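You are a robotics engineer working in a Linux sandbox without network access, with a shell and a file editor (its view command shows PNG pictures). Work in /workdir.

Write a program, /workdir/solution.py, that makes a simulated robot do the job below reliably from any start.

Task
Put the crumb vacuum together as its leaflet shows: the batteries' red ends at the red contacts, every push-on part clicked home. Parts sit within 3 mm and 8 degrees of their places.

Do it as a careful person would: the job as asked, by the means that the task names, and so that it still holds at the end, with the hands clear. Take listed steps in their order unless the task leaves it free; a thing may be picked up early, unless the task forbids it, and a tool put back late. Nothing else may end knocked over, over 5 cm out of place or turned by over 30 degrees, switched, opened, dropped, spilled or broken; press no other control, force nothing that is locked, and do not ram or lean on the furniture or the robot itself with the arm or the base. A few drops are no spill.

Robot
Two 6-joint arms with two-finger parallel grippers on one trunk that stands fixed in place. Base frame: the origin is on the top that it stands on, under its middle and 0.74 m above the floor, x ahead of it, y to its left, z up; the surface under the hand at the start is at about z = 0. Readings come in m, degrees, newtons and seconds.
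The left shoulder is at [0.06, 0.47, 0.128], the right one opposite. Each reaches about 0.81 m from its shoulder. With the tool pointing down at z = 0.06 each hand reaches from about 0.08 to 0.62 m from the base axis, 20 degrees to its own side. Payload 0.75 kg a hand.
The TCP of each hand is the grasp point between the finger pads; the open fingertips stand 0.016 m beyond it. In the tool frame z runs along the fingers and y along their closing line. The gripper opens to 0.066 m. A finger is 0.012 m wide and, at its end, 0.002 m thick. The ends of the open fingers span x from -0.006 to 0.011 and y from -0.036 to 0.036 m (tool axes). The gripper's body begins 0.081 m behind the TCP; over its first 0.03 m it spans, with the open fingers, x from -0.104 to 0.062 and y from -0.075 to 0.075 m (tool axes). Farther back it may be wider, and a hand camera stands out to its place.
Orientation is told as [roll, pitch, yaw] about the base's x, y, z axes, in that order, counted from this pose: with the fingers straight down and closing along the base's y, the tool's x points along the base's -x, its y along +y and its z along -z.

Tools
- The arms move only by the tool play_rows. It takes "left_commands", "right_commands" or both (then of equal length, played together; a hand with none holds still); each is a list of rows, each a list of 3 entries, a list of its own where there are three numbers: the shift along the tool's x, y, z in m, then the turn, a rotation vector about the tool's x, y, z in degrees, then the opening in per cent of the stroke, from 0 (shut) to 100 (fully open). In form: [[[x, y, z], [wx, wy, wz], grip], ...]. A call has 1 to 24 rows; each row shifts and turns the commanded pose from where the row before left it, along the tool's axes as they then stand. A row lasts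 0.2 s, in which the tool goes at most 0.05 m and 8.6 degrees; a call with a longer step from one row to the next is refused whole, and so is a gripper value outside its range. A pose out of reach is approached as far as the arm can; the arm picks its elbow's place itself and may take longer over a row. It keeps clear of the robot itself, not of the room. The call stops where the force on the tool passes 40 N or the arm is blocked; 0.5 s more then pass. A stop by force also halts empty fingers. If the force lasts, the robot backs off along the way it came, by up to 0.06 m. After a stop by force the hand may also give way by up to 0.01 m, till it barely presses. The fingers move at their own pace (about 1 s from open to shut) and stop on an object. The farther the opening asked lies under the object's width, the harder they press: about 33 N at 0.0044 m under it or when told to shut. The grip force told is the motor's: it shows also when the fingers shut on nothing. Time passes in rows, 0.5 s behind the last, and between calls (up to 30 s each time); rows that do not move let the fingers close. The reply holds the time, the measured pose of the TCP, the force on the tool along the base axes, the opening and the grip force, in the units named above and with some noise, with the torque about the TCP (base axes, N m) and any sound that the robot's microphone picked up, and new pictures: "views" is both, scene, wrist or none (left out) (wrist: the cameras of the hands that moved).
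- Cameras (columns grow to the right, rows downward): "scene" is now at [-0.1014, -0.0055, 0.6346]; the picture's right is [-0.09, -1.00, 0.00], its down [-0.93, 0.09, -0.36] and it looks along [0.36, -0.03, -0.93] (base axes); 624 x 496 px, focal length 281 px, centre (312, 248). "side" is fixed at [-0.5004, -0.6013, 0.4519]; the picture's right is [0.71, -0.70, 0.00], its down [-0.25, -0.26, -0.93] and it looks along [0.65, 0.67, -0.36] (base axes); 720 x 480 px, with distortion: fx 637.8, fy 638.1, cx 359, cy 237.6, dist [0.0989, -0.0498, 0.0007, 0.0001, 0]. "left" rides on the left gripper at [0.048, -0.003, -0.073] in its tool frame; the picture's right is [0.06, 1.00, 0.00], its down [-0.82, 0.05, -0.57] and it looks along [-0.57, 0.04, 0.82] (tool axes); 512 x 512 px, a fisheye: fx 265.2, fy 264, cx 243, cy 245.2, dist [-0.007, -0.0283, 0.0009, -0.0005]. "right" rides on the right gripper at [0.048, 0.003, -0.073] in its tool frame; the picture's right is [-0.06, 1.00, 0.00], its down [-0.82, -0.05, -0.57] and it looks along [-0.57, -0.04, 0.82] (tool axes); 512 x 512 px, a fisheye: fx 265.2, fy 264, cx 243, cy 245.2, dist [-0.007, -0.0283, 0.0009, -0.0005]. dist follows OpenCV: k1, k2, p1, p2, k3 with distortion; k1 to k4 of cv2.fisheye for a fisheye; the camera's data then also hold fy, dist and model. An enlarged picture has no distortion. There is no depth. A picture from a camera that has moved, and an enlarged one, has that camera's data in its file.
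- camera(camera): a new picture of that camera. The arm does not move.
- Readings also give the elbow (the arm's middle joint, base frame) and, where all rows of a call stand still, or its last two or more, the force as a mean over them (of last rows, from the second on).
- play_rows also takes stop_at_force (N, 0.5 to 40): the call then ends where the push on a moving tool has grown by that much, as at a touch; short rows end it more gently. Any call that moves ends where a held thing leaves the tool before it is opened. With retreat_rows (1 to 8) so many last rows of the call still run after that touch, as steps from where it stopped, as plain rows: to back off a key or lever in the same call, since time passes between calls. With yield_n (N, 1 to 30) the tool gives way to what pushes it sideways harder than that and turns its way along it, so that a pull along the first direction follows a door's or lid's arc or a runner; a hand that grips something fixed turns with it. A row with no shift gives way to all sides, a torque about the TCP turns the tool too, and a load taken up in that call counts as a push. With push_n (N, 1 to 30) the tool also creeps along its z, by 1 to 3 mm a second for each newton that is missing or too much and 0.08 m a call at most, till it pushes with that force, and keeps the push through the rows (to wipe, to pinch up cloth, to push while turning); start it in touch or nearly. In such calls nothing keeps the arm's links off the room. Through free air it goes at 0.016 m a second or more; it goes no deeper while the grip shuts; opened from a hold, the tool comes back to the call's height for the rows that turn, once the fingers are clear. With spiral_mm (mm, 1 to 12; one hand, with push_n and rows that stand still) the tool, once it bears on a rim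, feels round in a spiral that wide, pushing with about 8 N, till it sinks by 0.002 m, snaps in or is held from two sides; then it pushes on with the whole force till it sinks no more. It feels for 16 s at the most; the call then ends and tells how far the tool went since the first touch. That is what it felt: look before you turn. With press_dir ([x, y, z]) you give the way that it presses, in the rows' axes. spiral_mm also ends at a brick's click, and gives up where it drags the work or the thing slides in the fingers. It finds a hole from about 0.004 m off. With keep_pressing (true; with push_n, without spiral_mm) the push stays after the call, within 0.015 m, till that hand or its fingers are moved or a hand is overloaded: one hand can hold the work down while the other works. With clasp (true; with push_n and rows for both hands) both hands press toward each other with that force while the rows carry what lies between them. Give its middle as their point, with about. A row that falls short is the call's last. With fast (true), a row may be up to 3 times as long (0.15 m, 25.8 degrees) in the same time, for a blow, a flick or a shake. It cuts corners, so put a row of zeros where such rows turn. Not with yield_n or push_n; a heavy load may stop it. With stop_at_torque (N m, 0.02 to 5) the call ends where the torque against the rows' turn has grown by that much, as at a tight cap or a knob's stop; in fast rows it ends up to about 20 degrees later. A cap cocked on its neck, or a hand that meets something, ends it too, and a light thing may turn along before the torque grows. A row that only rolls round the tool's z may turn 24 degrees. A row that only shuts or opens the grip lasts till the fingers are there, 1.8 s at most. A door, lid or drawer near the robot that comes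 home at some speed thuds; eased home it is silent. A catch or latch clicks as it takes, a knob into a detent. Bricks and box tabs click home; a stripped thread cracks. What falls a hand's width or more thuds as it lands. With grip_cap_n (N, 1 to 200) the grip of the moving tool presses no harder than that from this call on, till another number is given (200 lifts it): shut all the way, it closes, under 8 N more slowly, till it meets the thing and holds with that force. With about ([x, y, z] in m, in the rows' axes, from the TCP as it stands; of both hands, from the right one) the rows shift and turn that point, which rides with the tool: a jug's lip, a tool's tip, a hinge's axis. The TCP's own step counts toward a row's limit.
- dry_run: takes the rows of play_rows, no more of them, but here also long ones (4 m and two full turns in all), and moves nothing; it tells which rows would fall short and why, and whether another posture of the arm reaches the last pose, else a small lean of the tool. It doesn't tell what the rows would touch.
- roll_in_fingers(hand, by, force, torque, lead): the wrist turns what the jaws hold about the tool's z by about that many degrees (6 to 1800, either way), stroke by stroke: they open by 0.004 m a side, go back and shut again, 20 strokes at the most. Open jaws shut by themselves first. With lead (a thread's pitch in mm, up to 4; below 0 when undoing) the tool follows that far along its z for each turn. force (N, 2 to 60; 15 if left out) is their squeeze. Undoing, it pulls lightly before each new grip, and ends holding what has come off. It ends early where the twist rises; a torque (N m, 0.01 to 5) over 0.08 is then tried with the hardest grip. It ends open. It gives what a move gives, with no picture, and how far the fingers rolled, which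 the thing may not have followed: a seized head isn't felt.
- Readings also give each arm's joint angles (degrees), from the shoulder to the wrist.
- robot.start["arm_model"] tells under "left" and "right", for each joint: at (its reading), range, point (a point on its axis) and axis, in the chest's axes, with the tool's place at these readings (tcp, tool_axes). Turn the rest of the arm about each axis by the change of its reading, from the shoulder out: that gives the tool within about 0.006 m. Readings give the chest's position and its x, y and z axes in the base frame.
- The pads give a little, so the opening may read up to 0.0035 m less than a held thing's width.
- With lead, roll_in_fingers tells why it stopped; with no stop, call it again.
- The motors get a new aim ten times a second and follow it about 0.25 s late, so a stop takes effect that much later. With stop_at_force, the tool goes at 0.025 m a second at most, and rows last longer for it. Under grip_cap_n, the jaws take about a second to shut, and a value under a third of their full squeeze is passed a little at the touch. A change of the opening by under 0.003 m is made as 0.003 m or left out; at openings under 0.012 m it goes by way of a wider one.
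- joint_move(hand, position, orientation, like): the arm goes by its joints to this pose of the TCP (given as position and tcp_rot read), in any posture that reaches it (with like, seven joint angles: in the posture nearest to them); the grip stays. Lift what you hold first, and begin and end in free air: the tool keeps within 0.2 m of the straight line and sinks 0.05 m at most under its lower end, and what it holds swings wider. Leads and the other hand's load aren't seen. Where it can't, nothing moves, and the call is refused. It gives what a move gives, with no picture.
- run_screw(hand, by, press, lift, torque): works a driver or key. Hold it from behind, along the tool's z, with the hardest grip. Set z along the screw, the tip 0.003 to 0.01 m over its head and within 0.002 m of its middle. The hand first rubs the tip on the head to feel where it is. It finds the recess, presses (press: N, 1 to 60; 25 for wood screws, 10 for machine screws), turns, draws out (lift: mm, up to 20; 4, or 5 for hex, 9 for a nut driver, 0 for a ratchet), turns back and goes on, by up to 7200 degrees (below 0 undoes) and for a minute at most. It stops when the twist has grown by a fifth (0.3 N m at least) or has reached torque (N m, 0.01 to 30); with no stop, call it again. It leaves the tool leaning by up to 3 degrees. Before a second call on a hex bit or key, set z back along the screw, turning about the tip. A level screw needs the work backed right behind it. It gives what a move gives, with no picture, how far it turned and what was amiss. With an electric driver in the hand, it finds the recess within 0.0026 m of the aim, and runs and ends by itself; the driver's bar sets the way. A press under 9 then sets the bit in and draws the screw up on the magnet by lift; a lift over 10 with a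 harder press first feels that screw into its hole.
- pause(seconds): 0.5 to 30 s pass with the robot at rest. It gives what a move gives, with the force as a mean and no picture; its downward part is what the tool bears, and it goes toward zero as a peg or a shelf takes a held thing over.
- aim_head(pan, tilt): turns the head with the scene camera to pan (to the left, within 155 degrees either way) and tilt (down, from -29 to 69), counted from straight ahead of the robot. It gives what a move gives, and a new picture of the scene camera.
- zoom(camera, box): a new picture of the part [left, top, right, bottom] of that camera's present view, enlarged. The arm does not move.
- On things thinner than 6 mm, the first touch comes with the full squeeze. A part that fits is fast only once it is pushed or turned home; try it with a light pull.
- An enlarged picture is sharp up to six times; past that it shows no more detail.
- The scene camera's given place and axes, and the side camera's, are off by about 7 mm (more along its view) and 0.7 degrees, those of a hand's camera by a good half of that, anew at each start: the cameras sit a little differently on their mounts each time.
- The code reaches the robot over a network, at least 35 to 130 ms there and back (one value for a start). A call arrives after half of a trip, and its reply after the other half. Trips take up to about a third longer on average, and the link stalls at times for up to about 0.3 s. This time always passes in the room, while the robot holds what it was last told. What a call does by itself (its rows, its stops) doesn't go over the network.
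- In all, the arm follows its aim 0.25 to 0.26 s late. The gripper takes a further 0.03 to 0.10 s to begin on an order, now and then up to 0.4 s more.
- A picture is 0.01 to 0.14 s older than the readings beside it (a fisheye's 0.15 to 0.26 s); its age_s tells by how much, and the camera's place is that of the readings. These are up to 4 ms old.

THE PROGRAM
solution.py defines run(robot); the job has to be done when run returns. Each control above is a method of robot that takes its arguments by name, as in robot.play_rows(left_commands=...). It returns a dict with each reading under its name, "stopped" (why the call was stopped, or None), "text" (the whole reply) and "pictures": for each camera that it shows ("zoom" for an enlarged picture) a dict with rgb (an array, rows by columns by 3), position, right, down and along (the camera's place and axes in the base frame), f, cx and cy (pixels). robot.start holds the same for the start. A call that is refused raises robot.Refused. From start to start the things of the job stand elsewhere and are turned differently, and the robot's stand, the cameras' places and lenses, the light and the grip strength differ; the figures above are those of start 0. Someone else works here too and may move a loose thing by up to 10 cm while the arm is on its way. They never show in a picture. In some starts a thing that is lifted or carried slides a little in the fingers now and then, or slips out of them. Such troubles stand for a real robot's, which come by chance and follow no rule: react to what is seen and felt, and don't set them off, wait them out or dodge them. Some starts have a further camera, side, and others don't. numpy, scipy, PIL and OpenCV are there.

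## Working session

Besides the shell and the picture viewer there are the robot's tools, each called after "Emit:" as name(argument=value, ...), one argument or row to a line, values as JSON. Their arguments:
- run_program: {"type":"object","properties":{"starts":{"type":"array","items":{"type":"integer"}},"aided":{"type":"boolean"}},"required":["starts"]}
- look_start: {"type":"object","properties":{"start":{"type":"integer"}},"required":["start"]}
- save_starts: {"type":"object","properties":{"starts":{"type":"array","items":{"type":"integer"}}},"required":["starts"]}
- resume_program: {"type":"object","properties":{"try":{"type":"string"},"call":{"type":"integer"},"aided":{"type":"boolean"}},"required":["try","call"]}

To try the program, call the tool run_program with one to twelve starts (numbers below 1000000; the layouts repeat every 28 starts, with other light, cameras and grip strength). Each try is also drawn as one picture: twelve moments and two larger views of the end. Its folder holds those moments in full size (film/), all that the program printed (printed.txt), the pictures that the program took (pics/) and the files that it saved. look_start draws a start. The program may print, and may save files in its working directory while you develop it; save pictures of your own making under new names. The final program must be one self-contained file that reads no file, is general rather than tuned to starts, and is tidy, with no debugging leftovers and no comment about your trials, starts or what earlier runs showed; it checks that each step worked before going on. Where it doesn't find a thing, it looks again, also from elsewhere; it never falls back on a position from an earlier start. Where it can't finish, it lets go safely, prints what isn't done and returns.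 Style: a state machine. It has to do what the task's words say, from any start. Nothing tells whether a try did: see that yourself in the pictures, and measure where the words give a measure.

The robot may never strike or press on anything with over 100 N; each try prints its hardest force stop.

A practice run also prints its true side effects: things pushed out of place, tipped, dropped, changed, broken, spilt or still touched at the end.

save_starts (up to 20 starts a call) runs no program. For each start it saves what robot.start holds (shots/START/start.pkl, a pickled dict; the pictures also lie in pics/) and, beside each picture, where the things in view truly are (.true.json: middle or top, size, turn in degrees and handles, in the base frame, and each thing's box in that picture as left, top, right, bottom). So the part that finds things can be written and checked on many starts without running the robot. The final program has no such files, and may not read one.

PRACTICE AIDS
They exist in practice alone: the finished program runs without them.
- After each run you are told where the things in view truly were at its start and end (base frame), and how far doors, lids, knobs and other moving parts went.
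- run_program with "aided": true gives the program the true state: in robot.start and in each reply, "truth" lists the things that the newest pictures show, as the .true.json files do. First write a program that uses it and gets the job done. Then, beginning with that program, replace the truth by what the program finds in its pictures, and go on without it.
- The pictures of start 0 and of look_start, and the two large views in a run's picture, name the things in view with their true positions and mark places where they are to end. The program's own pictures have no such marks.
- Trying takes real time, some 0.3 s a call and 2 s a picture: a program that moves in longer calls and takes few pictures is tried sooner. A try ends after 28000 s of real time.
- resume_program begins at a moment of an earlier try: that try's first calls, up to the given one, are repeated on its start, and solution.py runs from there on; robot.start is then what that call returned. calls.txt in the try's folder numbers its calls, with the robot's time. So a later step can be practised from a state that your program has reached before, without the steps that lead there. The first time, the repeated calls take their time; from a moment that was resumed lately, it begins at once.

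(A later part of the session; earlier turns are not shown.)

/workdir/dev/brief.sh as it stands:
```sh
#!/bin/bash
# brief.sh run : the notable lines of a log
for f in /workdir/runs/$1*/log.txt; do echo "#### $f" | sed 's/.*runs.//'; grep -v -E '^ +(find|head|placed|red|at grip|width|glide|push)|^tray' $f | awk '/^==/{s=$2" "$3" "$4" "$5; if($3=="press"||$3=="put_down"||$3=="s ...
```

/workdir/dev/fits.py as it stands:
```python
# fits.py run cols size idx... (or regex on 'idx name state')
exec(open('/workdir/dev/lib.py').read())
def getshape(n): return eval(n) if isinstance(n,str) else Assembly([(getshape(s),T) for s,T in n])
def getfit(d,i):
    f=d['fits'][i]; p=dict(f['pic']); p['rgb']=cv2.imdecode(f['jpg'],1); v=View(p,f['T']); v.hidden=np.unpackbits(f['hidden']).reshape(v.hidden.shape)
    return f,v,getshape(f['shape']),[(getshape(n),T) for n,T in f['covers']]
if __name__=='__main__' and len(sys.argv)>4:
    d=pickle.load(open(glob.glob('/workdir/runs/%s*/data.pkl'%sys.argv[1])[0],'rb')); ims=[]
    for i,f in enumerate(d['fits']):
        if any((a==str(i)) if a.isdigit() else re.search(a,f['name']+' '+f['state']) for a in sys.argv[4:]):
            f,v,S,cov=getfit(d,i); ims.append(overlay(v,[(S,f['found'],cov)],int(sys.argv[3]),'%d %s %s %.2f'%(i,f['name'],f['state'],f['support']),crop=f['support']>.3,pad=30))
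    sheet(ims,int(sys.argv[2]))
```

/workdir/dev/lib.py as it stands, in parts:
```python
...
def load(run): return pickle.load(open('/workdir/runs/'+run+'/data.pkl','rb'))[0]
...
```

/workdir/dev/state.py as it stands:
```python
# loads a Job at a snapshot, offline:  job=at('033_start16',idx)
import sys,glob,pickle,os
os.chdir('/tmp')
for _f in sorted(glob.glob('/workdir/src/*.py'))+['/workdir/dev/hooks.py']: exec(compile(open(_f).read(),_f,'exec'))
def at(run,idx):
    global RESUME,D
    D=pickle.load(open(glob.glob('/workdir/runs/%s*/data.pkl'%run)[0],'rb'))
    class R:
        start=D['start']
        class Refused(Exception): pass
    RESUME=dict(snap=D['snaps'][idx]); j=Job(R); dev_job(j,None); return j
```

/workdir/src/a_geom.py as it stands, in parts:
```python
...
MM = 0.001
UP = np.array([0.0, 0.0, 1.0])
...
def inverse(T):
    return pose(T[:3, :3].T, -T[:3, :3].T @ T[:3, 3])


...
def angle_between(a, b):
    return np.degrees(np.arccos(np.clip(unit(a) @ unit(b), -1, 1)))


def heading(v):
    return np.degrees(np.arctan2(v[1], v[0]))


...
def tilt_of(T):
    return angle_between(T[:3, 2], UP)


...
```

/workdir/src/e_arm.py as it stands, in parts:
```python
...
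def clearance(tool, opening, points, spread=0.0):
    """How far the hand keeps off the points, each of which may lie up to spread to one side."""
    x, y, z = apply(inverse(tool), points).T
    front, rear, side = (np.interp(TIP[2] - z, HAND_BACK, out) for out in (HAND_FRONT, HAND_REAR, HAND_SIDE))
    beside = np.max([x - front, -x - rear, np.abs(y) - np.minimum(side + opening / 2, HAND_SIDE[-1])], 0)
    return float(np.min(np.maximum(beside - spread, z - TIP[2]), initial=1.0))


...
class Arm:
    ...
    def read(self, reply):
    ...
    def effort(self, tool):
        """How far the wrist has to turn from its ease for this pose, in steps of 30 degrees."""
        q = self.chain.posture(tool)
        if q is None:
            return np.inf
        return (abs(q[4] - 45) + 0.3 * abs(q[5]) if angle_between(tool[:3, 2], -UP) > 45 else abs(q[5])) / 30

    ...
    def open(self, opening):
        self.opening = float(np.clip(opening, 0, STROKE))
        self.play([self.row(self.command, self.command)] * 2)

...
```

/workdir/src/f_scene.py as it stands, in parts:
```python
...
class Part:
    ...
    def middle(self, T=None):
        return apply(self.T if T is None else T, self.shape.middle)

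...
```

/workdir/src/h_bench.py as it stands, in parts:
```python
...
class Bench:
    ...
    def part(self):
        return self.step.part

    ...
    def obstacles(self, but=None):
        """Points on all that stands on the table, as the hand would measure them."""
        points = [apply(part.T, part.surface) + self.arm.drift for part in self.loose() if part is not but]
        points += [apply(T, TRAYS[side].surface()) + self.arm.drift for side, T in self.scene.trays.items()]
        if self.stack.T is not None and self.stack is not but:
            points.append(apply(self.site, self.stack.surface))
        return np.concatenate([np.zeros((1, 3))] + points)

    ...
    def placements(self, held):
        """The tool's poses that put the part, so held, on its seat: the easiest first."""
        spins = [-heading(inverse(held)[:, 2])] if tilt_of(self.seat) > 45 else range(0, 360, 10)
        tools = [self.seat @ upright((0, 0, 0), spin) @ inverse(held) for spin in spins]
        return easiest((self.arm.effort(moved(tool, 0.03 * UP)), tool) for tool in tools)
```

```bash
cd /workdir; dev/brief.sh 035_start26 | cut -c1-220
```

```text
035_start26/log.txt
[3] calibrate inlet valve   fit#0 dust pot sup 0.34 n 796 at [247.   12.1  14.6] d [  8.1 -10.5  -6.4] tilt 2.6 true [254.  14.  21.] 0
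[3] calibrate inlet valve !! SETBACK calibrate the dust pot is not where it was expected @ measure:1300 < measure_stack:1329 < calibrate:1460
[7] look_around inlet valve
[12] shift_stack inlet valve
[25] locate mesh filter   fit#15 mesh filter sup 0.12 n 432 at [167.1 159.7   5.6] d [-15.9 -18.7  -1.9] tilt 3.2 true [ 90. 196.  10.] 0
[25] locate mesh filter   fit#16 mesh filter sup 0.13 n 446 at [169.6 161.9  18.9] d [-13.4 -16.5   9.4] tilt 14.7 true [ 90. 196.  10.] 0
[25] locate mesh filter !! SETBACK locate the mesh filter is not where it was expected @ measure:1300 < measure_part:1308 < locate:1514
[38] locate fan housing   fit#25 fan housing sup 0.40 n 605 at [229.4 314.2  23.6] d [4.  8.  3.7] tilt 3.0 true [228. 307.  20.] 0
[47] put_down fan wheel
[51] inspect fan wheel   fit#37 dust pot sup 0.51 n 570 at [217.7  10.   32.4] d [-0.1 -0.3 -0. ] tilt 0.1 true [211.   5.  21.] 0
[74] put_down motor t=697
[81] put_down motor t=759
[88] put_down motor t=818
[95] put_down motor t=882
[102] put_down motor t=940
[107] locate motor t=974   fit#77 motor sup 0.35 n 195 at [414.7 -46.3  12. ] d [19.9 19.8 -0. ] tilt 90.6 true [ 205. -156.   16.] 90
[107] locate motor t=974   fit#78 motor sup 0.21 n 190 at [400.7 -37.9  13.9] d [ 5.9 28.3 -0.1] tilt 104.5 true [ 205. -156.   16.] 90
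[107] locate motor t=974 !! SETBACK locate the motor is not where it was expected @ measure:1300 < measure_part:1308 < locate:1512
[115] put_down motor t=1038
[120] locate motor t=1074   TEXT 1084.0 right hand out of reach, approached as far as the arm can: row 1 (row 1: the arm would meet the robot's body; short by 0.013 m and 0.0 degrees)
[120] locate motor t=1074 !! SETBACK locate the right hand fell short @ play:749 < follow:743 < go:763 < travel:1258 < hover:1267 < locate:1508
[128] put_down motor t=1153
[135] put_down motor t=1210
[142] put_down motor t=1270
[149] put_down motor t=1328
[156] put_down motor t=1387
[163] put_down motor t=1447
[170] put_down motor t=1514
[177] put_down motor t=1571
[184] put_down motor t=1628
[191] put_down motor t=1686
[198] put_down motor t=1743
[205] put_down motor t=1801
[212] put_down motor t=1873
[217] locate motor t=1921   fit#137 motor sup 0.46 n 172 at [ 186.4 -171.8   15.4] d [ 10.9 -12.6 -10.6] tilt 89.5 true [ 195. -177.   16.] 90
[220] put_down motor t=1946
[236] insert first battery   left 7.44 False
[265] press second battery
[272] insert top shell   left 3.419 False
[281] insert push button   left 10.378 False
```

```bash
cd /workdir; sed -n '/== \[50\]/,/== \[68\]/p' runs/035_start22/log.txt | grep -v "find\|placed\|tray" | cut -c1-200; cat > /tmp/t1.py <<'E'
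exec(open('/workdir/dev/state.py').read())
for i in (52,59,66):
    j=at('035_start22',i); a=j.arm; s=j.step; print(D['snaps'][i]['state'], a.side, j.part.middle(j.found), heading(j.found[:,2]), tilt_of(j.found))
    pts=j.obstacles(j.part)
    for g in s.grips:
        tool=j.found@g
        lean, slope = angle_between(tool[:3, 2], -UP), abs(angle_between(tool[:3, 1], UP) - 90)
        if lean<65 and slope<25: print('  lean %.0f slope %.0f room %.1f effort %.1f placements %d'%(lean,slope,clearance(tool,s.width+10*MM,pts)/MM,a.effort(tool),len(j.placements(inverse(tool)@j.found))))
E
python3 /tmp/t1.py
```

```text
== [50] plan motor t=438 call=360 cpu=102
== [51] locate motor t=438 call=360 cpu=102
  fit#46 motor sup 0.62 n 164 at [ 125.7 -309.5   16.2] d [-1.8  2.4  0.2] tilt 89.1 true [ 128. -313.   16.] 90
== [52] pick motor t=449 call=365 cpu=103
  fit#47 motor sup 0.56 n 360 at [ 123.9 -311.4   16.5] d [-1.8 -1.8  0.3] tilt 89.1 true [ 128. -313.   16.] 90
    glide 23.8(-2.6,2.1|-3) 19.3(-0.8,1.0|-2) 14.9(-0.8,1.2|-2) 9.5(0.2,0.4|-3) 7.4(0.0,-0.0|-2) 4.9(0.1,0.6|-2) 2.6(-0.1,0.1|-3) 1.4(0.1,-0.1|-3) 0.6(0.0,-0.9|-3) -0.8(-0.1,-0.4|-3)
  at grip [-0.13 -0.36 -0.78] [0.8 1.3 3.7]
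  width 22.4
  fit#48 motor sup 0.65 n 295 at [ 124.6 -312.7   36.1] d [-0.4 -0.5  0.2] tilt 89.6 true [ 129. -313.   35.] 90
== [53] put_down motor t=473 call=388 cpu=107
    push F0:12.5(3.1,-1.5|-0N) F3:11.9(2.1,-1.7|-1N)
== [54] survey motor t=485 call=396 cpu=107
  head dust pot [219.26   3.85  44.42]
  head motor [ 195.79 -169.48   15.95]
  head first battery [ 109.79 -140.09   10.83]
  head second battery [ 112.41 -189.61   10.83]
  head top shell [ 251.12 -284.18   28.77]
  head push button [  12.09 -195.24    9.99]
== [55] plan motor t=495 call=403 cpu=129
== [56] inspect motor t=495 call=403 cpu=129
  fit#49 dust pot sup 0.71 n 525 at [214.    2.2  43.9] d [ 3.  -1.4 -0.5] tilt 0.5 true [212.   4.  21.] 0
== [57] plan motor t=523 call=407 cpu=131
== [58] locate motor t=523 call=407 cpu=131
  fit#50 motor sup 0.69 n 165 at [ 187.8 -170.7   16.1] d [-2.2  0.2  0.1] tilt 89.5 true [ 189. -170.   16.] 90
== [59] pick motor t=529 call=411 cpu=131
  fit#51 motor sup 0.64 n 265 at [ 187.5 -170.6   16.3] d [-0.3  0.1  0.3] tilt 89.1 true [ 189. -170.   16.] 90
    glide 24.2(-3.0,0.3|-3) 20.3(-1.9,1.7|-1) 15.6(-0.8,1.3|-1) 10.8(-0.1,0.4|-1) 7.1(0.1,0.3|-2) 5.3(-0.0,-0.0|-1) 3.1(-0.2,0.3|-2) 2.3(0.2,0.2|-2) 1.3(0.3,-0.0|-1) -0.5(0.2,0.3|-2)
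  at grip [-0.01  0.37 -0.51] [0.  1.4 3.2]
  width 22.6
  fit#52 motor sup 0.78 n 177 at [ 188.2 -170.9   34.7] d [ 0.6 -0.2 -0.2] tilt 89.9 true [ 190. -170.   34.] 90
== [60] put_down motor t=544 call=428 cpu=132
    push F0:12.3(0.6,0.4|0N) F3:12.2(0.4,0.1|1N)
== [61] survey motor t=552 call=436 cpu=133
  head dust pot [219.28   3.9   44.41]
  head motor [ 199.04 -155.63   15.98]
  head first battery [ 109.91 -140.09   10.83]
  head second battery [ 112.42 -189.62   10.83]
  head top shell [ 251.09 -284.19   28.77]
  head push button [  12.11 -195.21    9.99]
== [62] plan motor t=558 call=442 cpu=150
== [63] inspect motor t=558 call=442 cpu=150
  fit#53 dust pot sup 0.70 n 522 at [213.4   2.4  44. ] d [ 1.2 -0.1 -0.4] tilt 0.4 true [212.   4.  21.] 0
== [64] plan motor t=582 call=446 cpu=151
== [65] locate motor t=582 call=446 cpu=151
  fit#54 motor sup 0.69 n 164 at [ 192.7 -156.5   16.1] d [0.2 0.5 0.1] tilt 88.9 true [ 193. -156.   16.] 90
== [66] pick motor t=587 call=450 cpu=152
  fit#55 motor sup 0.69 n 267 at [ 191.4 -157.4   16.5] d [-1.3 -0.9  0.3] tilt 89.1 true [ 193. -156.   16.] 90
    glide 25.8(-2.6,2.4|-1) 20.7(-1.2,1.5|-1) 15.2(-0.7,1.0|-1) 10.9(-0.1,0.3|-1) 7.6(0.1,-0.1|-1) 4.5(-0.2,-0.4|-2) 3.0(0.1,-0.5|-2) 2.1(0.2,-0.1|-2) 0.9(0.1,-0.2|-2) -0.7(0.2,0.5|-2)
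  at grip [ 0.11  0.59 -0.76] [0.3 0.2 2.2]
  width 22.6
  fit#56 motor sup 0.70 n 176 at [ 192.  -157.2   34.9] d [ 0.4  0.1 -0.6] tilt 90.0 true [ 194. -156.   35.] 90
== [67] put_down motor t=602 call=467 cpu=153
    push F0:12.2(2.0,-1.9|0N) F3:12.1(1.6,-1.1|1N)
== [68] survey motor t=611 call=475 cpu=154
pick right [ 0.13 -0.31  0.02] -138.27314813626046 90.0
  lean 30 slope 0 room 4.3 effort 2.7 placements 19
  lean 33 slope 15 room 8.0 effort 2.5 placements 20
  lean 33 slope 15 room -0.7 effort inf placements 20
  lean 22 slope 0 room 5.1 effort 3.5 placements 16
  lean 26 slope 15 room 8.7 effort 3.1 placements 17
  lean 26 slope 15 room 1.8 effort 5.2 placements 17
pick right [ 0.19 -0.17  0.02] 92.22838081970441 90.0
  lean 30 slope 0 room -46.0 effort 0.5 placements 19
  lean 33 slope 15 room -50.1 effort 0.9 placements 20
  lean 33 slope 15 room -41.4 effort 0.0 placements 20
  lean 22 slope 0 room -32.9 effort 0.5 placements 16
  lean 26 slope 15 room -35.6 effort 1.0 placements 17
  lean 26 slope 15 room -27.2 effort 0.0 placements 17
pick right [ 0.19 -0.16  0.02] 73.95209984496731 90.0
  lean 30 slope 0 room -57.4 effort 0.1 placements 19
  lean 33 slope 15 room -53.8 effort 0.6 placements 20
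  lean 33 slope 15 room -60.5 effort 0.3 placements 20
  lean 22 slope 0 room -43.1 effort 0.2 placements 16
  lean 26 slope 15 room -39.8 effort 0.6 placements 17
  lean 26 slope 15 room -47.2 effort 0.3 placements 17
```

```bash
cd /workdir; cat dev/multi.py | head -30; python3 dev/multi.py 3 500 035_start18:0 035_start18:1 035_start18:6 035_start18:59 035_start26:0 035_start26:25; sed -n '/== \[3\]/,/== \[16\]/p' runs/035_start18/log.txt | grep -v "find\|placed\|tray\|head [a-ce-z]" | cut -c1-200
```

```text
# multi.py cols size run:idx ...
exec(open('/workdir/dev/fits.py').read().split("if __name__")[0])
ims=[]; C={}
for a in sys.argv[3:]:
    r,i=a.split(':'); d=C.get(r) or C.setdefault(r,pickle.load(open(glob.glob('/workdir/runs/%s*/data.pkl'%r)[0],'rb')))
    for i in i.split(','):
        whole=i.endswith('w'); i=int(i.strip('w')); f,v,S,cov=getfit(d,i)
        ims.append(overlay(v,[(S,f['found'],cov)],int(sys.argv[2]),'%s %d %s %s %.2f'%(r,i,f['name'],f['state'],f['support']),crop=not whole,pad=30))
sheet(ims,int(sys.argv[1]))
== [3] calibrate inlet valve t=15 call=15 cpu=22
  fit#0 dust pot sup 0.41 n 785 at [267.2  20.6  11.9] d [14.4 -4.7 -8.7] tilt 4.3 true [257.  19.  21.] 0
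!! SETBACK calibrate the dust pot is not where it was expected @ measure:1300 < measure_stack:1329 < calibrate:1460
== [4] recover inlet valve t=42 call=19 cpu=23
== [5] survey inlet valve t=46 call=22 cpu=23
  head dust pot None
== [6] plan inlet valve t=51 call=28 cpu=57
== [7] look_around inlet valve t=51 call=28 cpu=57
== [8] plan inlet valve t=132 call=66 cpu=64
== [9] calibrate inlet valve t=132 call=66 cpu=64
  fit#1 dust pot sup 0.66 n 861 at [266.9  21.9  13.4] d [-10.7  -3.8  -7. ] tilt 6.1 true [257.  19.  21.] 0
  fit#2 dust pot sup 0.73 n 909 at [268.7  17.7  20.5] d [ 1.  -1.6  0.1] tilt 0.6 true [257.  19.  21.] 0
  fit#3 dust pot sup 0.69 n 904 at [267.9  17.7  20.4] d [-0.5  0.5  0.1] tilt 0.3 true [257.  19.  21.] 0
  fit#4 dust pot sup 0.74 n 891 at [267.6  18.7  20.2] d [-0.   0.6 -0.2] tilt 0.3 true [257.  19.  21.] 0
== [10] inspect inlet valve t=153 call=82 cpu=68
  fit#5 dust pot sup 0.72 n 900 at [268.4  17.7  20.5] d [ 0.2 -0.1  0.1] tilt 0.3 true [257.  19.  21.] 0
== [11] plan inlet valve t=157 call=86 cpu=68
== [12] shift_stack inlet valve t=157 call=86 cpu=68
    glide 28.9(2.4,-3.0|-3) 23.9(1.6,-2.0|-3) 18.8(0.5,-0.5|-3) 15.9(0.5,1.4|-1) 14.2(-0.4,3.1|2) 8.7(-0.4,2.6|1) 5.6(-0.5,1.1|0) 2.2(-0.2,0.2|-1) 1.5(-0.3,-0.1|-1) 0.8(-0.4,-0.0|-0) -0.4(-0.2,-0.8|-0
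== [13] survey inlet valve t=179 call=105 cpu=69
  head dust pot [204.15  13.43  20.57]
== [14] plan inlet valve t=185 call=111 cpu=101
== [15] inspect inlet valve t=185 call=111 cpu=101
  fit#6 dust pot sup 0.33 n 792 at [215.8   7.6  16.9] d [21.4  2.  -3.7] tilt 0.1 true [207.   7.  21.] 0
!! SETBACK inspect the dust pot is not where it was expected @ measure:1300 < measure_stack:1329 < inspect:1473
== [16] recover inlet valve t=221 call=115 cpu=102
```

View /workdir/v/a.png

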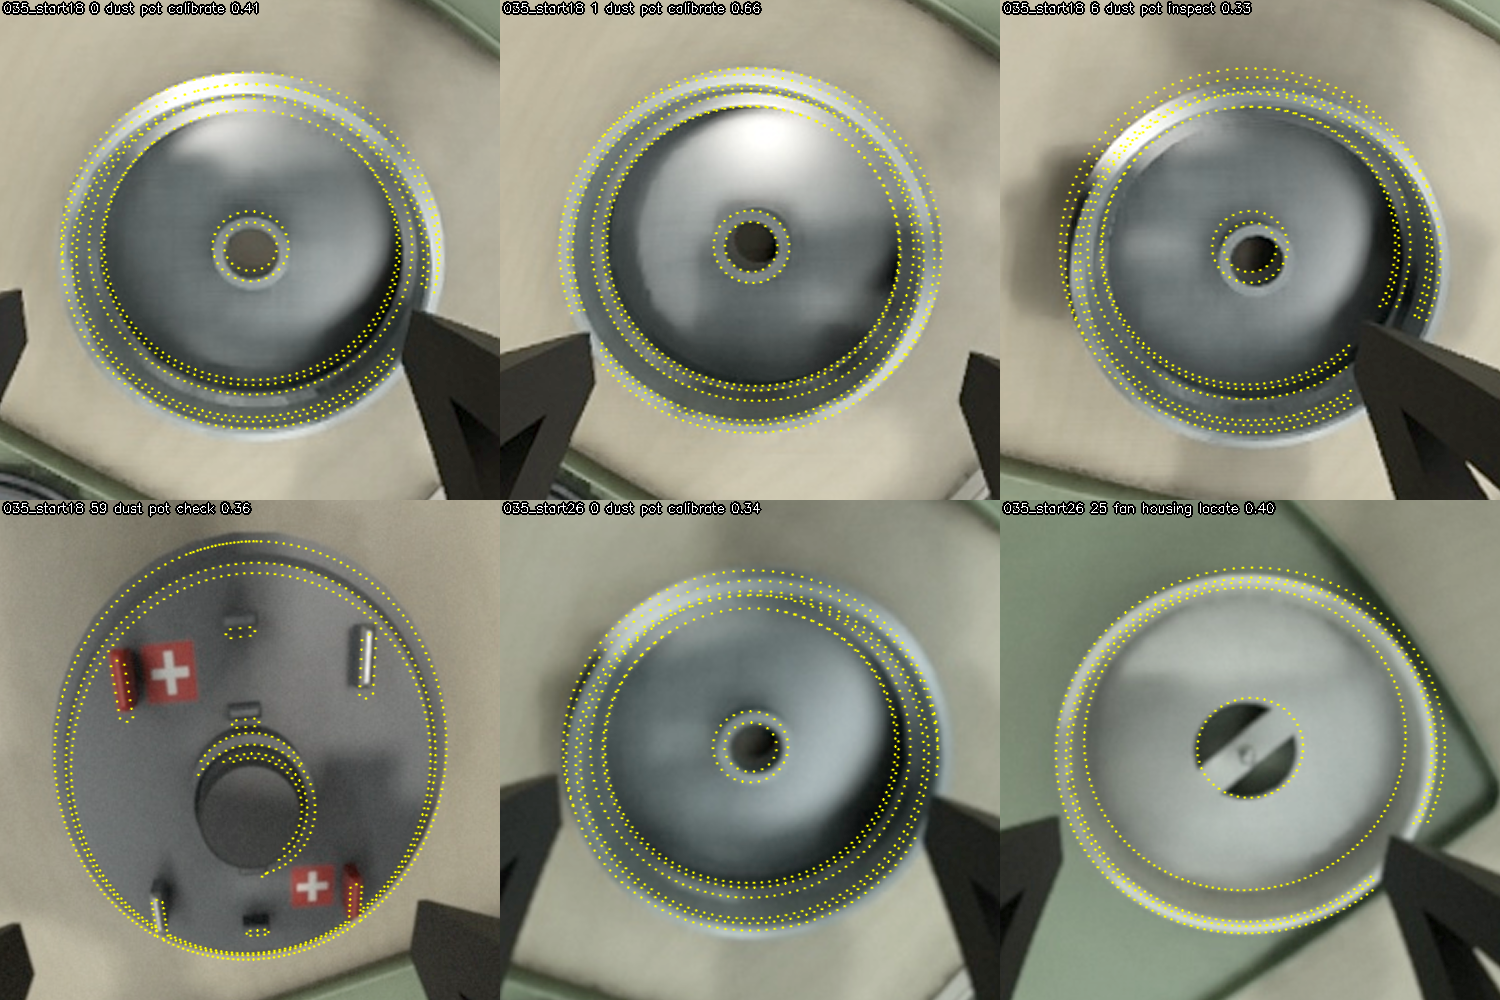

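```bash
cd /workdir; python3 dev/multi.py 3 500 035_start22:74w,112,137 035_start26:137,77w 035_start18:62w
```

```text
(no output)
```

View /workdir/v/a.png

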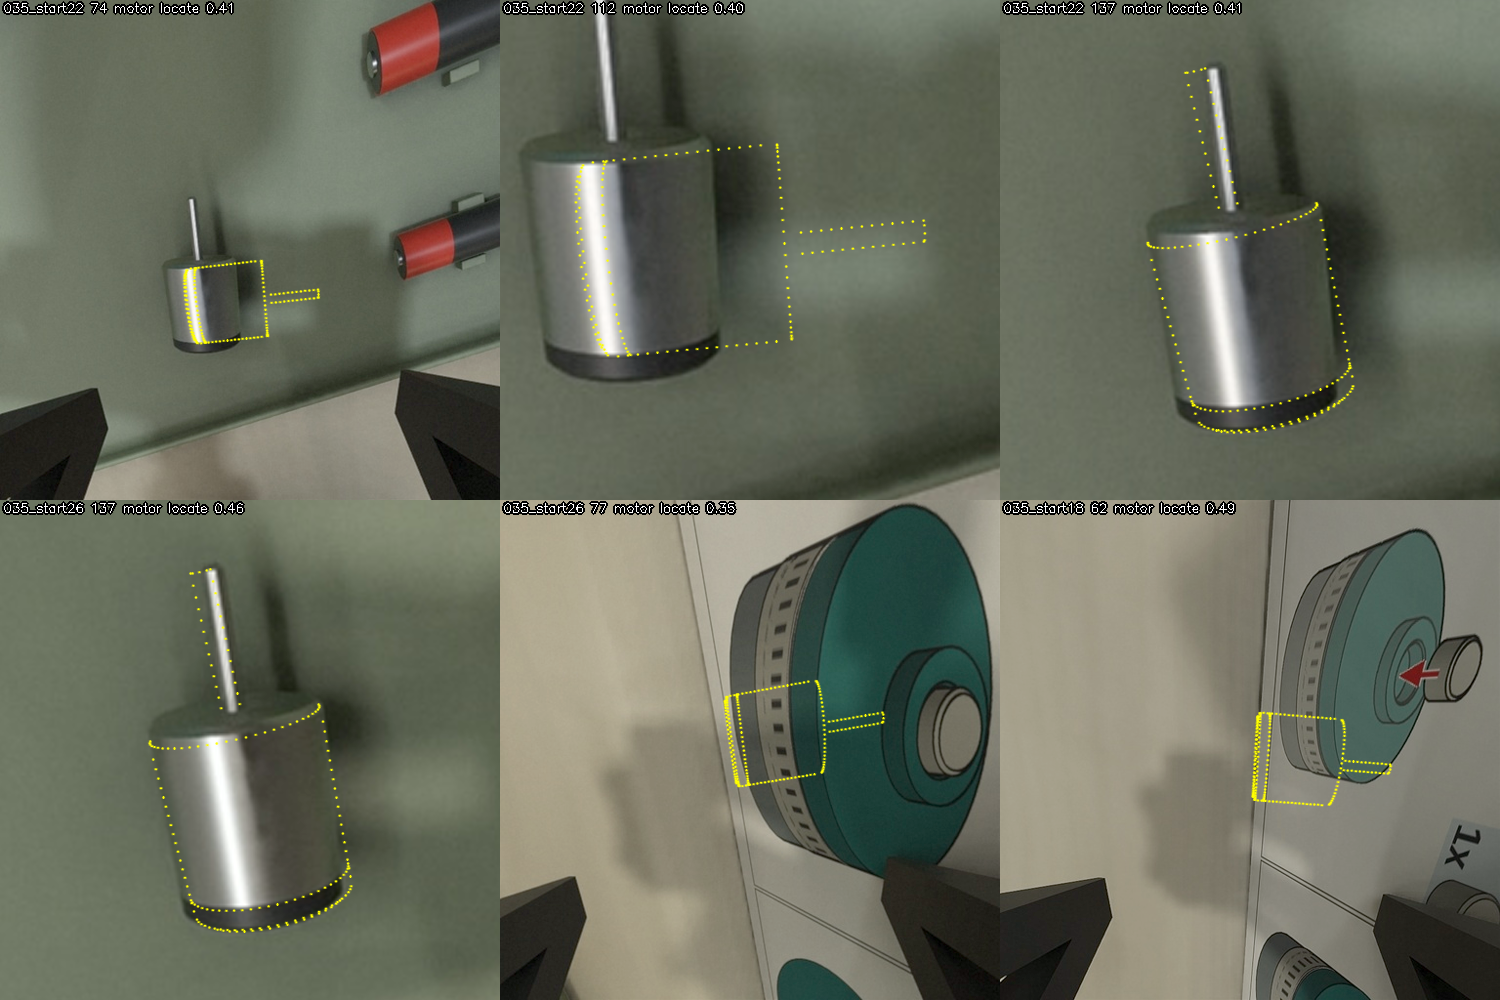

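```bash
cd /workdir; cat dev/fits.py dev/refit.py; sed -n '/== \[23[3-9]\]/,/== \[268\]/p' runs/035_start26/log.txt | grep -v "find\|placed\|tray\|head \|glide\|width\|at grip" | cut -c1-230 | head -120
```

```text
# fits.py run cols size idx... (or regex on 'idx name state')
exec(open('/workdir/dev/lib.py').read())
def getshape(n): return eval(n) if isinstance(n,str) else Assembly([(getshape(s),T) for s,T in n])
def getfit(d,i):
    f=d['fits'][i]; p=dict(f['pic']); p['rgb']=cv2.imdecode(f['jpg'],1); v=View(p,f['T']); v.hidden=np.unpackbits(f['hidden']).reshape(v.hidden.shape)
    return f,v,getshape(f['shape']),[(getshape(n),T) for n,T in f['covers']]
if __name__=='__main__' and len(sys.argv)>4:
    d=pickle.load(open(glob.glob('/workdir/runs/%s*/data.pkl'%sys.argv[1])[0],'rb')); ims=[]
    for i,f in enumerate(d['fits']):
        if any((a==str(i)) if a.isdigit() else re.search(a,f['name']+' '+f['state']) for a in sys.argv[4:]):
            f,v,S,cov=getfit(d,i); ims.append(overlay(v,[(S,f['found'],cov)],int(sys.argv[3]),'%d %s %s %.2f'%(i,f['name'],f['state'],f['support']),crop=f['support']>.3,pad=30))
    sheet(ims,int(sys.argv[2]))
exec(open('/workdir/dev/fits.py').read().split("if __name__")[0])
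d=pickle.load(open(glob.glob('/workdir/runs/%s*/data.pkl'%sys.argv[1])[0],'rb'))
for i,f in enumerate(d['fits']):
    if re.search(sys.argv[2],f['name']+' '+f['state']) and f['support']>.3:
        f,v,S,cov=getfit(d,i); g=search(v,S,[moved(f['guess'],z*MM*UP) for z in (0,-3,3)],0.006,eval(sys.argv[3]),cov)
        print(i,f['name'],f['state'],'old %.2f'%f['support'],(apply(f['found'],S.middle)/MM).round(1),'new %.2f'%g.support,(apply(g.T,S.middle)/MM).round(1),'tilt %.1f'%tilt_of(g.T),f['truth'] and np.array(f['truth']['centre'])/MM)
== [233] locate first battery t=2050 call=1377 cpu=640
  fit#150 first battery sup 0.92 n 111 at [ 101.5 -198.7   10.9] d [-2.9 -2.4  0.1] tilt 88.7 true [ 109. -201.   11.] 90
  red 0.411 -0.248
== [234] pick first battery t=2057 call=1382 cpu=641
  fit#151 first battery sup 0.88 n 178 at [ 102.3 -198.2   11.5] d [0.7 0.5 0.5] tilt 87.5 true [ 109. -201.   11.] 90
  fit#152 first battery sup 0.94 n 117 at [ 105.1 -199.7   31.6] d [-0.6  0.3 -0.4] tilt 88.3 true [ 113. -203.   31.] 90
== [235] carry first battery t=2074 call=1399 cpu=642
  fit#153 first battery sup 0.84 n 117 at [208.6  32.8 114.7] d [-1.1  0.7 -1.1] tilt 90.3 true [222.  27. 116.] 92
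  fit#154 dust pot sup 0.63 n 520 at [199.5  10.4  50. ] d [ 0.1  0.3 -0.8] tilt 0.2 true [212.   5.  21.] 0
== [236] insert first battery t=2082 call=1405 cpu=644
    push F0:11.1(-0.5,-0.9|1N) F3:8.8(-2.0,-0.9|3N) F3:7.8(-1.9,-0.7|6N) F3:7.4(-1.7,-0.5|5N)
  left 7.44 False
== [237] check first battery t=2100 call=1421 cpu=644
  fit#155 dust pot sup 0.71 n 576 at [199.5  10.1  50.3] d [ 0.  -0.3  0.3] tilt 0.1 true [212.   5.  21.] 0
  fit#156 first battery sup 0.70 n 203 at [206.4  36.5  84. ] d [-0.   1.5  2.8] tilt 87.0 true [220.  32.  82.] 90
  sits [-0.81 -0.47  2.84] 6.659
== [238] pick first battery t=2106 call=1426 cpu=646
  fit#157 first battery sup 0.72 n 185 at [205.9  37.2  84.1] d [-0.5  0.7  0.1] tilt 86.8 true [220.  32.  82.] 90
  fit#158 first battery sup 0.72 n 89 at [206.5  33.7 103.4] d [ 0.6  0.4 -3. ] tilt 88.7 true [219.  28. 104.] 90
== [239] carry first battery t=2127 call=1445 cpu=647
  fit#159 first battery sup 0.77 n 132 at [207.8  32.6 114.5] d [-0.8  0.1  0.7] tilt 90.4 true [221.  27. 115.] 92
  fit#160 dust pot sup 0.69 n 545 at [198.1   8.9  50.5] d [-1.4 -1.2  0.2] tilt 0.1 true [211.   4.  21.] 0
== [240] insert first battery t=2130 call=1450 cpu=648
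    push F0:13.2(-0.0,0.2|2N) F0:12.2(-0.1,0.2|2N) F0:11.1(0.1,0.1|1N) F0:10.9(0.1,0.1|1N) F3:8.8(0.1,0.3|2N) F3:6.4(0.0,-0.3|2N) F3:2.9(-0.0,-0.8|2N) F0:2.7(-0.0,-0.7|1N) F3:2.4(0.3,0.7|3N)
  left 2.407 False
== [241] check first battery t=2150 call=1470 cpu=648
  fit#161 dust pot sup 0.57 n 586 at [199.5   8.6  50. ] d [ 1.5 -0.4 -0.5] tilt 0.5 true [212.   3.  21.] 0
  fit#162 first battery sup 0.67 n 204 at [205.6  35.6  81.2] d [-2.   1.3  0.1] tilt 86.3 true [219.  30.  82.] 90
  sits [-1.02  0.18  0.11] 2.057
== [242] accept first battery t=2157 call=1475 cpu=650
== [243] plan second battery t=2157 call=1475 cpu=650
== [244] locate second battery t=2157 call=1475 cpu=650
  fit#163 second battery sup 0.92 n 109 at [  98.9 -147.7   10.9] d [-0.3  2.3  0. ] tilt 88.9 true [ 108. -150.   11.] 90
  red 0.363 -0.241
== [245] pick second battery t=2167 call=1481 cpu=651
  fit#164 second battery sup 0.89 n 185 at [  99.  -147.7   11.2] d [ 0.2 -0.   0.3] tilt 87.6 true [ 108. -150.   11.] 90
  fit#165 second battery sup 0.94 n 119 at [ 102.9 -151.2   28.8] d [0.  0.1 0.2] tilt 88.3 true [ 111. -154.   29.] 90
== [246] carry second battery t=2182 call=1496 cpu=652
  fit#166 second battery sup 0.88 n 119 at [192.  -25.3 114. ] d [-0.2  0.2  0.3] tilt 89.0 true [204. -31. 113.] 91
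  fit#167 dust pot sup 0.63 n 570 at [199.6   8.1  50.9] d [ 0.5 -0.3  0.9] tilt 0.2 true [212.   3.  21.] 0
== [247] insert second battery t=2186 call=1501 cpu=654
    push F0:13.1(-0.2,-0.3|2N) F0:11.2(-0.3,-0.5|3N) F0:9.6(-0.4,-0.5|4N) F0:9.4(-0.3,-0.3|5N) F3:6.1(-0.1,-0.3|3N) F0:4.2(-0.3,-0.6|2N) F0:3.8(-0.0,0.1|3N) F3:0.8(-0.1,-0.4|5N) F0:0.8(-0.1,-0.4|3N) F3:0.7(-0.1,-0.3|9N)
  left 0.682 False
== [248] check second battery t=2208 call=1522 cpu=654
  fit#168 dust pot sup 0.64 n 1113 at [200.2   7.5  51.1] d [ 0.6 -0.7  0.2] tilt 0.2 true [212.   2.  21.] 0
  fit#169 second battery sup 0.76 n 206 at [191.5 -20.4  85.2] d [-2.2  0.8  3.3] tilt 89.1 true [204. -25.  82.] 90
  sits [-0.42 -1.16  3.27] 6.703
== [249] pick second battery t=2214 call=1527 cpu=656
  fit#170 second battery sup 0.70 n 181 at [191.  -18.9  85.1] d [-0.5  1.6 -0.1] tilt 89.5 true [204. -25.  82.] 90
  fit#171 second battery sup 0.82 n 115 at [193.3 -22.7 101.9] d [ 1.1 -0.6 -3.1] tilt 88.2 true [205. -28. 102.] 90
== [250] carry second battery t=2234 call=1544 cpu=657
  fit#172 second battery sup 0.87 n 124 at [190.8 -23.8 112.9] d [-0.2  0.2 -0.2] tilt 89.7 true [203. -29. 113.] 91
  fit#173 dust pot sup 0.65 n 579 at [199.9   6.9  51.1] d [-0.1 -0.6  0. ] tilt 0.8 true [212.   2.  21.] 0
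== [251] insert second battery t=2237 call=1549 cpu=659
    push F0:10.6(-0.4,-0.9|3N) F0:9.6(-0.1,0.3|4N) F0:6.6(-0.1,-0.4|3N) F0:4.3(-0.1,-0.4|2N) F0:2.5(0.1,0.1|3N) F0:1.2(-0.0,-0.2|3N) F0:0.4(-0.1,-0.3|4N) F0:0.3(-0.1,-0.3|6N) F3:0.2(-0.1,-0.3|7N)
  left 0.21 False
== [252] check second battery t=2259 call=1570 cpu=660
  fit#174 dust pot sup 0.62 n 1040 at [200.5   6.1  51.2] d [ 0.7 -1.4  0.2] tilt 0.2 true [212.   0.  21.] 0
  fit#175 second battery sup 0.74 n 209 at [192.3 -21.9  85.3] d [0.6 0.7 3.3] tilt 88.2 true [204. -26.  82.] 90
  sits [ 0.9  -1.45  3.3 ] 6.051
== [253] pick second battery t=2266 call=1575 cpu=662
  fit#176 second battery sup 0.74 n 185 at [191.2 -20.   85.1] d [-1.   2.  -0.3] tilt 89.3 true [204. -26.  82.] 90
  fit#177 second battery sup 0.88 n 115 at [193.7 -25.4 101.5] d [ 1.2 -0.9 -3.3] tilt 88.4 true [205. -31. 102.] 90
== [254] carry second battery t=2288 call=1592 cpu=663
  fit#178 second battery sup 0.87 n 125 at [192.3 -24.8 115.1] d [-0.4  0.1  0.2] tilt 89.9 true [204. -30. 115.] 91
  fit#179 dust pot sup 0.66 n 584 at [200.2   5.8  51. ] d [-0.2 -0.1 -0.2] tilt 0.6 true [212.   1.  21.] 0
== [255] insert second battery t=2292 call=1597 cpu=665
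    push F0:11.7(-0.3,-0.1|2N) F0:10.5(-0.6,-0.5|4N) F0:10.4(-0.5,-0.5|4N) F3:6.5(0.7,-1.6|0N) F0:5.0(0.1,-1.1|2N) F0:3.7(0.4,-0.1|4N) F0:2.2(0.6,-0.1|2N) F0:1.2(0.6,0.1|3N) F0:0.4(0.6,0.1|3N) F0:-0.3(0.7,0.1|4N) F0:-0.4(0.7,0.1|7
  left -0.371 False
== [256] check second battery t=2316 call=1622 cpu=665
  fit#180 dust pot sup 0.70 n 906 at [200.3   5.3  51.1] d [ 0.2 -1.   0.1] tilt 0.3 true [212.   0.  21.] 0
  fit#181 second battery sup 0.67 n 194 at [191.2 -21.3  82.5] d [-0.6  1.9  0.3] tilt 87.3 true [203. -26.  82.] 90
  sits [ 0.24 -0.39  0.32] 6.121
== [257] pick second battery t=2321 call=1627 cpu=667
  fit#182 second battery sup 0.80 n 178 at [191.1 -21.   82.5] d [-0.   0.3  0.1] tilt 87.7 true [203. -26.  82.] 90
  fit#183 second battery sup 0.82 n 79 at [192.4 -25.7 101.7] d [ 0.4 -0.5 -2.1] tilt 87.4 true [204. -31. 103.] 90
== [258] carry second battery t=2340 call=1644 cpu=668
  fit#184 second battery sup 0.85 n 120 at [190.6 -23.3 118. ] d [-0.5  0.2  1. ] tilt 90.2 true [202. -29. 118.] 92
  fit#185 dust pot sup 0.69 n 526 at [200.9   4.1  50.8] d [ 0.8 -1.5 -0.3] tilt 0.4 true [213.  -1.  21.] 0
== [259] insert second battery t=2343 call=1649 cpu=670
    push F0:11.3(0.5,0.6|3N) F0:8.3(1.0,0.2|3N) F0:6.1(0.9,0.1|3N) F0:3.9(1.2,0.2|3N) F0:1.6(1.1,0.5|4N) F0:-0.1(1.0,0.2|5N) F0:-0.4(1.1,0.2|10N) F3:-0.4(1.1,0.2|11N)
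  left -0.374 False
== [260] check second battery t=2365 call=1670 cpu=671
  fit#186 dust pot sup 0.67 n 1132 at [201.7   3.5  51.1] d [ 0.9 -0.9  0.3] tilt 0.2 true [213.  -2.  21.] 0
  fit#187 second battery sup 0.76 n 201 at [191.  -23.6  85.2] d [-1.7  0.8  3.2] tilt 88.3 true [203. -28.  82.] 90
  sits [-0.32 -1.1   3.24] 7.198
== [261] pick second battery t=2370 call=1675 cpu=673
  fit#188 second battery sup 0.70 n 182 at [190.8 -21.3  85.1] d [-0.2  2.3 -0.1] tilt 89.6 true [203. -28.  82.] 90
  fit#189 second battery sup 0.79 n 118 at [193.7 -25.1 103.5] d [ 0.8 -0.6 -2. ] tilt 89.5 true [206. -31. 102.] 90
== [262] carry second battery t=2390 call=1691 cpu=674
  fit#190 second battery sup 0.89 n 124 at [191.8 -28.8 114.5] d [-0.4 -0.  -0.7] tilt 88.5 true [204. -34. 114.] 90
  fit#191 dust pot sup 0.66 n 574 at [201.7   3.5  50.9] d [ 0.1 -0.  -0.2] tilt 0.5 true [214.  -2.  21.] 0
== [263] insert second battery t=2394 call=1696 cpu=675
    push F0:11.5(-0.6,-0.1|3N) F0:10.2(0.0,0.0|5N) F0:9.3(0.0,-0.1|6N) F0:7.9(0.2,-0.2|5N) F0:7.2(0.1,-0.3|5N) F0:5.9(-0.0,-0.4|3N) F0:4.0(-0.0,-0.7|2N) F0:2.9(0.3,0.1|3N) F0:2.0(0.3,-0.1|3N) F0:1.4(0.1,-0.2|4N) F0:0.7(0.3,-0.3|8N
  left 0.551 False
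== [264] check second battery t=2418 call=1721 cpu=676
  fit#192 dust pot sup 0.66 n 1038 at [202.2   3.6  51.3] d [ 0.6 -0.3  0.4] tilt 0.2 true [214.  -2.  21.] 0
  fit#193 second battery sup 0.69 n 209 at [192.5 -23.3  85.3] d [-0.7  0.9  3.2] tilt 88.2 true [203. -28.  82.] 90
  sits [ 0.74 -0.86  3.22] 0.196
== [265] press second battery t=2425 call=1726 cpu=678
    push F0:3.7(-0.0,-0.6|3N) F0:2.5(-0.2,-1.2|3N) F0:1.4(0.0,-0.4|3N) F0:0.5(-0.3,-0.7|5N) F0:0.5(-0.2,-0.5|7N) F3:0.4(-0.1,-0.4|10N) F6:0.4(-0.2,-0.5|10N)
  left 0.42 False
== [266] check second battery t=2448 call=1747 cpu=678
  fit#194 dust pot sup 0.66 n 1030 at [202.2   3.7  51.1] d [ 0.1  0.3 -0.2] tilt 0.2 true [214.  -2.  21.] 0
  fit#195 second battery sup 0.72 n 210 at [192.8 -23.6  85.2] d [ 0.3 -0.3  3.3] tilt 88.6 true [204. -28.  82.] 90
  sits [ 1.03 -1.3   3.3 ] 0.046
== [267] accept second battery t=2453 call=1752 cpu=680
== [268] plan top shell t=2453 call=1752 cpu=680
```

```bash
cd /workdir; python3 dev/multi.py 4 420 035_start26:154,155,156,167,168,169,180,181,186,187,194,195
```

```text
(no output)
```

View /workdir/v/a.png

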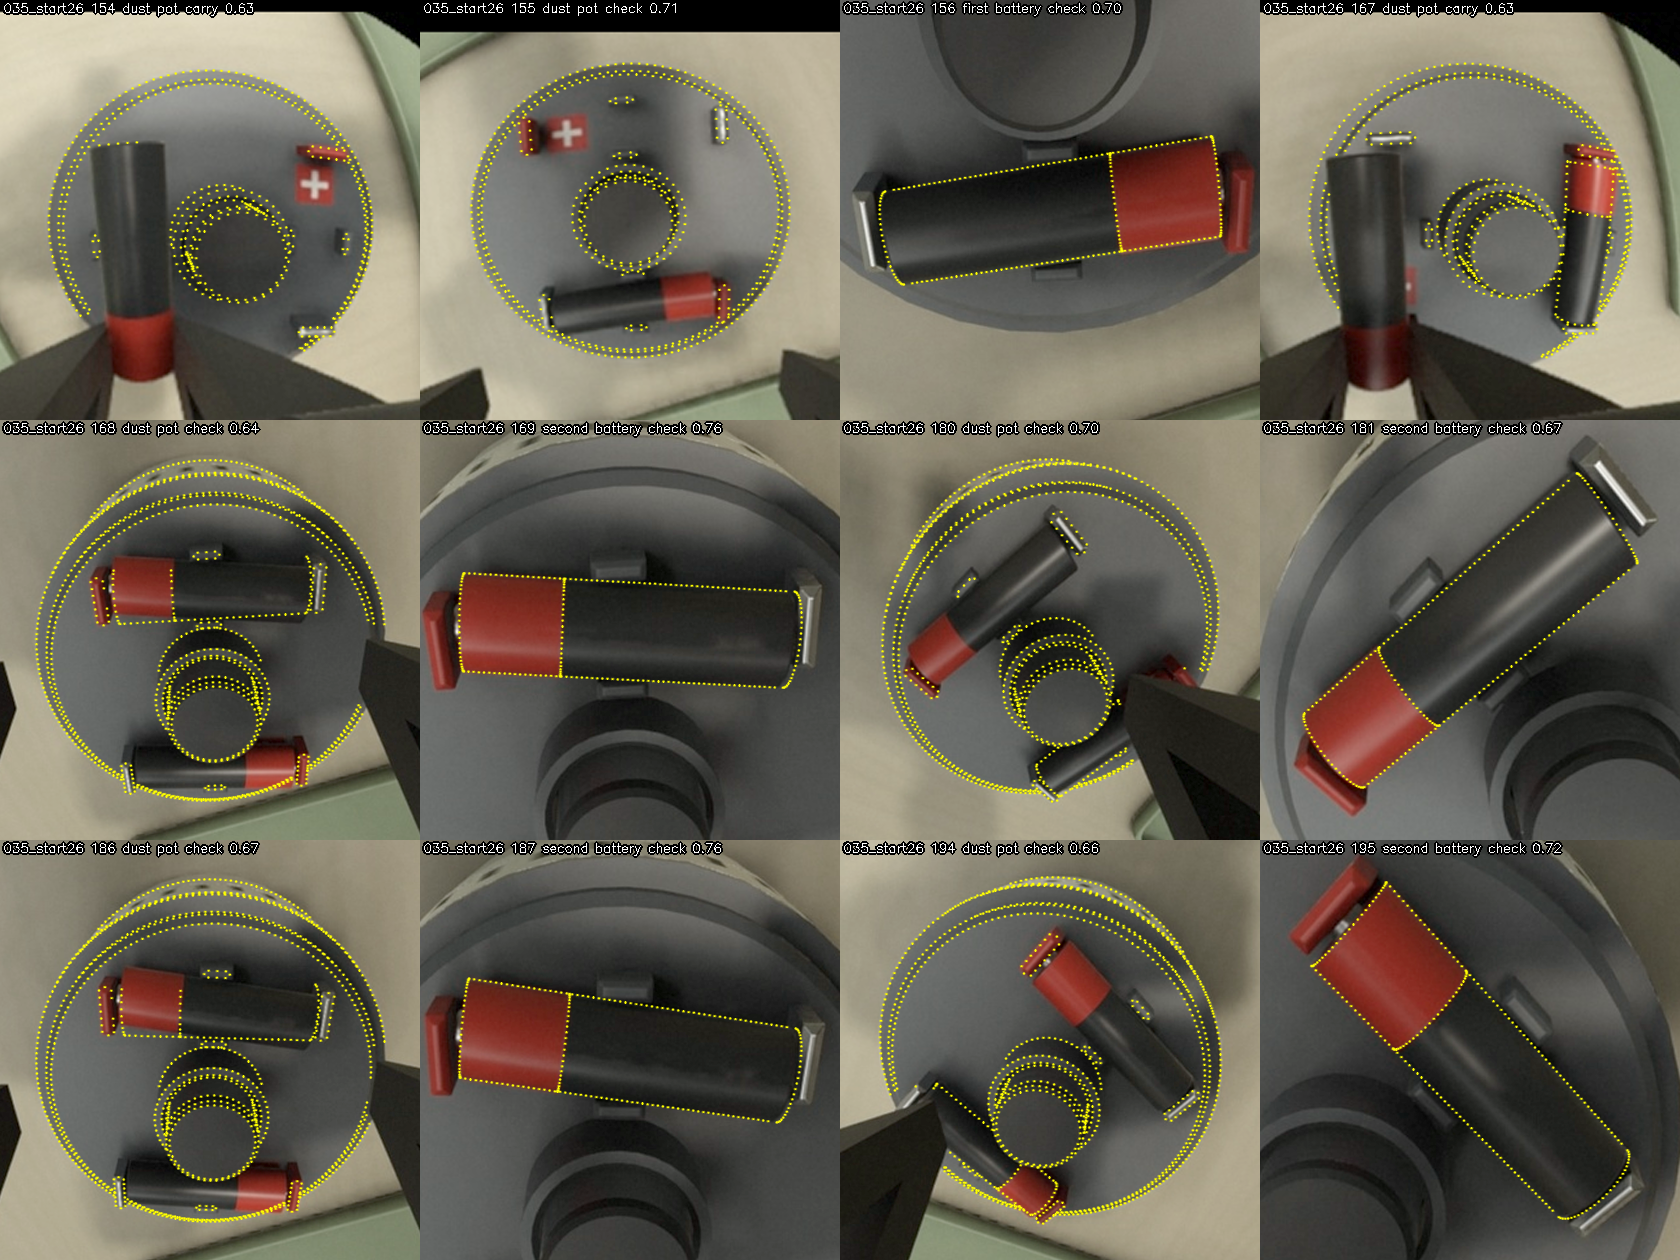

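```bash
cd /workdir; for r in runs/03[2-5]*; do echo $r $(awk '/^==/{s=$3" "$4" "$5} /sits/ && s~/(first|second)/{printf "%s ", $NF}' $r/log.txt); done; cat > /tmp/t1.py <<'E'
exec(open('/workdir/dev/state.py').read())
for run in ('035_start26','035_start16'):
  D=pickle.load(open(glob.glob('/workdir/runs/%s*/data.pkl'%run)[0],'rb'))
  for i,f in enumerate(D['fits']):
    if 'st battery' in f['name'] or 'nd battery' in f['name']:
        if f['state'] in('carry','check'): print(i,f['name'],f['state'],'yaw %.1f'%heading(f['found'][:,2]),'true',f['truth']['yaw'], 'stack %.1f'%heading(D['fits'][i+(1 if f['state']=='carry' else -1)]['found'][:,0]), D['fits'][i+(1 if f['state']=='carry' else -1)]['truth']['yaw'])
E
python3 /tmp/t1.py
```

```text
runs/032_start0
runs/032_start11
runs/032_start13
runs/032_start3 1.458 2.493 0.373
runs/033_start0 0.277 0.452 0.509 0.655 0.075
runs/033_start11 5.138 4.422 4.519 0.233 0.504
runs/033_start13 0.608 0.674 1.226 0.444
runs/033_start16
runs/033_start26
runs/033_start9 0.221 1.303 1.613 1.649
runs/034_start16
runs/035_start16 0.41 0.401 0.842 0.161
runs/035_start18
runs/035_start22
runs/035_start26 6.659 2.057 6.703 6.051 6.121 7.198 0.196 0.046
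153 first battery carry yaw 163.1 true 72.0 stack 72.8 -167.0
156 first battery check yaw 170.5 true 79.0 stack 73.8 -166.0
159 first battery carry yaw 163.9 true 74.0 stack 75.2 -164.0
162 first battery check yaw 162.5 true 71.0 stack -105.4 -165.0
166 second battery carry yaw -15.0 true -105.0 stack 74.4 -165.0
169 second battery check yaw -23.7 true -114.0 stack -107.0 -167.0
172 second battery carry yaw -17.3 true -108.0 stack 73.0 -167.0
175 second battery check yaw -24.9 true -115.0 stack -108.9 -169.0
178 second battery carry yaw -18.8 true -110.0 stack 70.7 -169.0
181 second battery check yaw -25.6 true -115.0 stack 70.5 -169.0
184 second battery carry yaw -19.5 true -112.0 stack -111.0 -171.0
187 second battery check yaw -28.9 true -119.0 stack -111.7 -171.0
190 second battery carry yaw -21.3 true -110.0 stack 68.6 -171.0
193 second battery check yaw -22.0 true -112.0 stack 68.1 -172.0
195 second battery check yaw -21.9 true -112.0 stack 68.1 -172.0
60 first battery carry yaw 168.5 true 78.0 stack 78.2 -71.0
63 first battery check yaw 168.5 true 79.0 stack 78.9 -71.0
65 first battery check yaw 168.5 true 79.0 stack 78.9 -71.0
69 second battery carry yaw -10.7 true -101.0 stack 78.6 -71.0
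72 second battery check yaw -12.2 true -101.0 stack 78.6 -71.0
74 second battery check yaw -11.6 true -101.0 stack 78.5 -71.0
```

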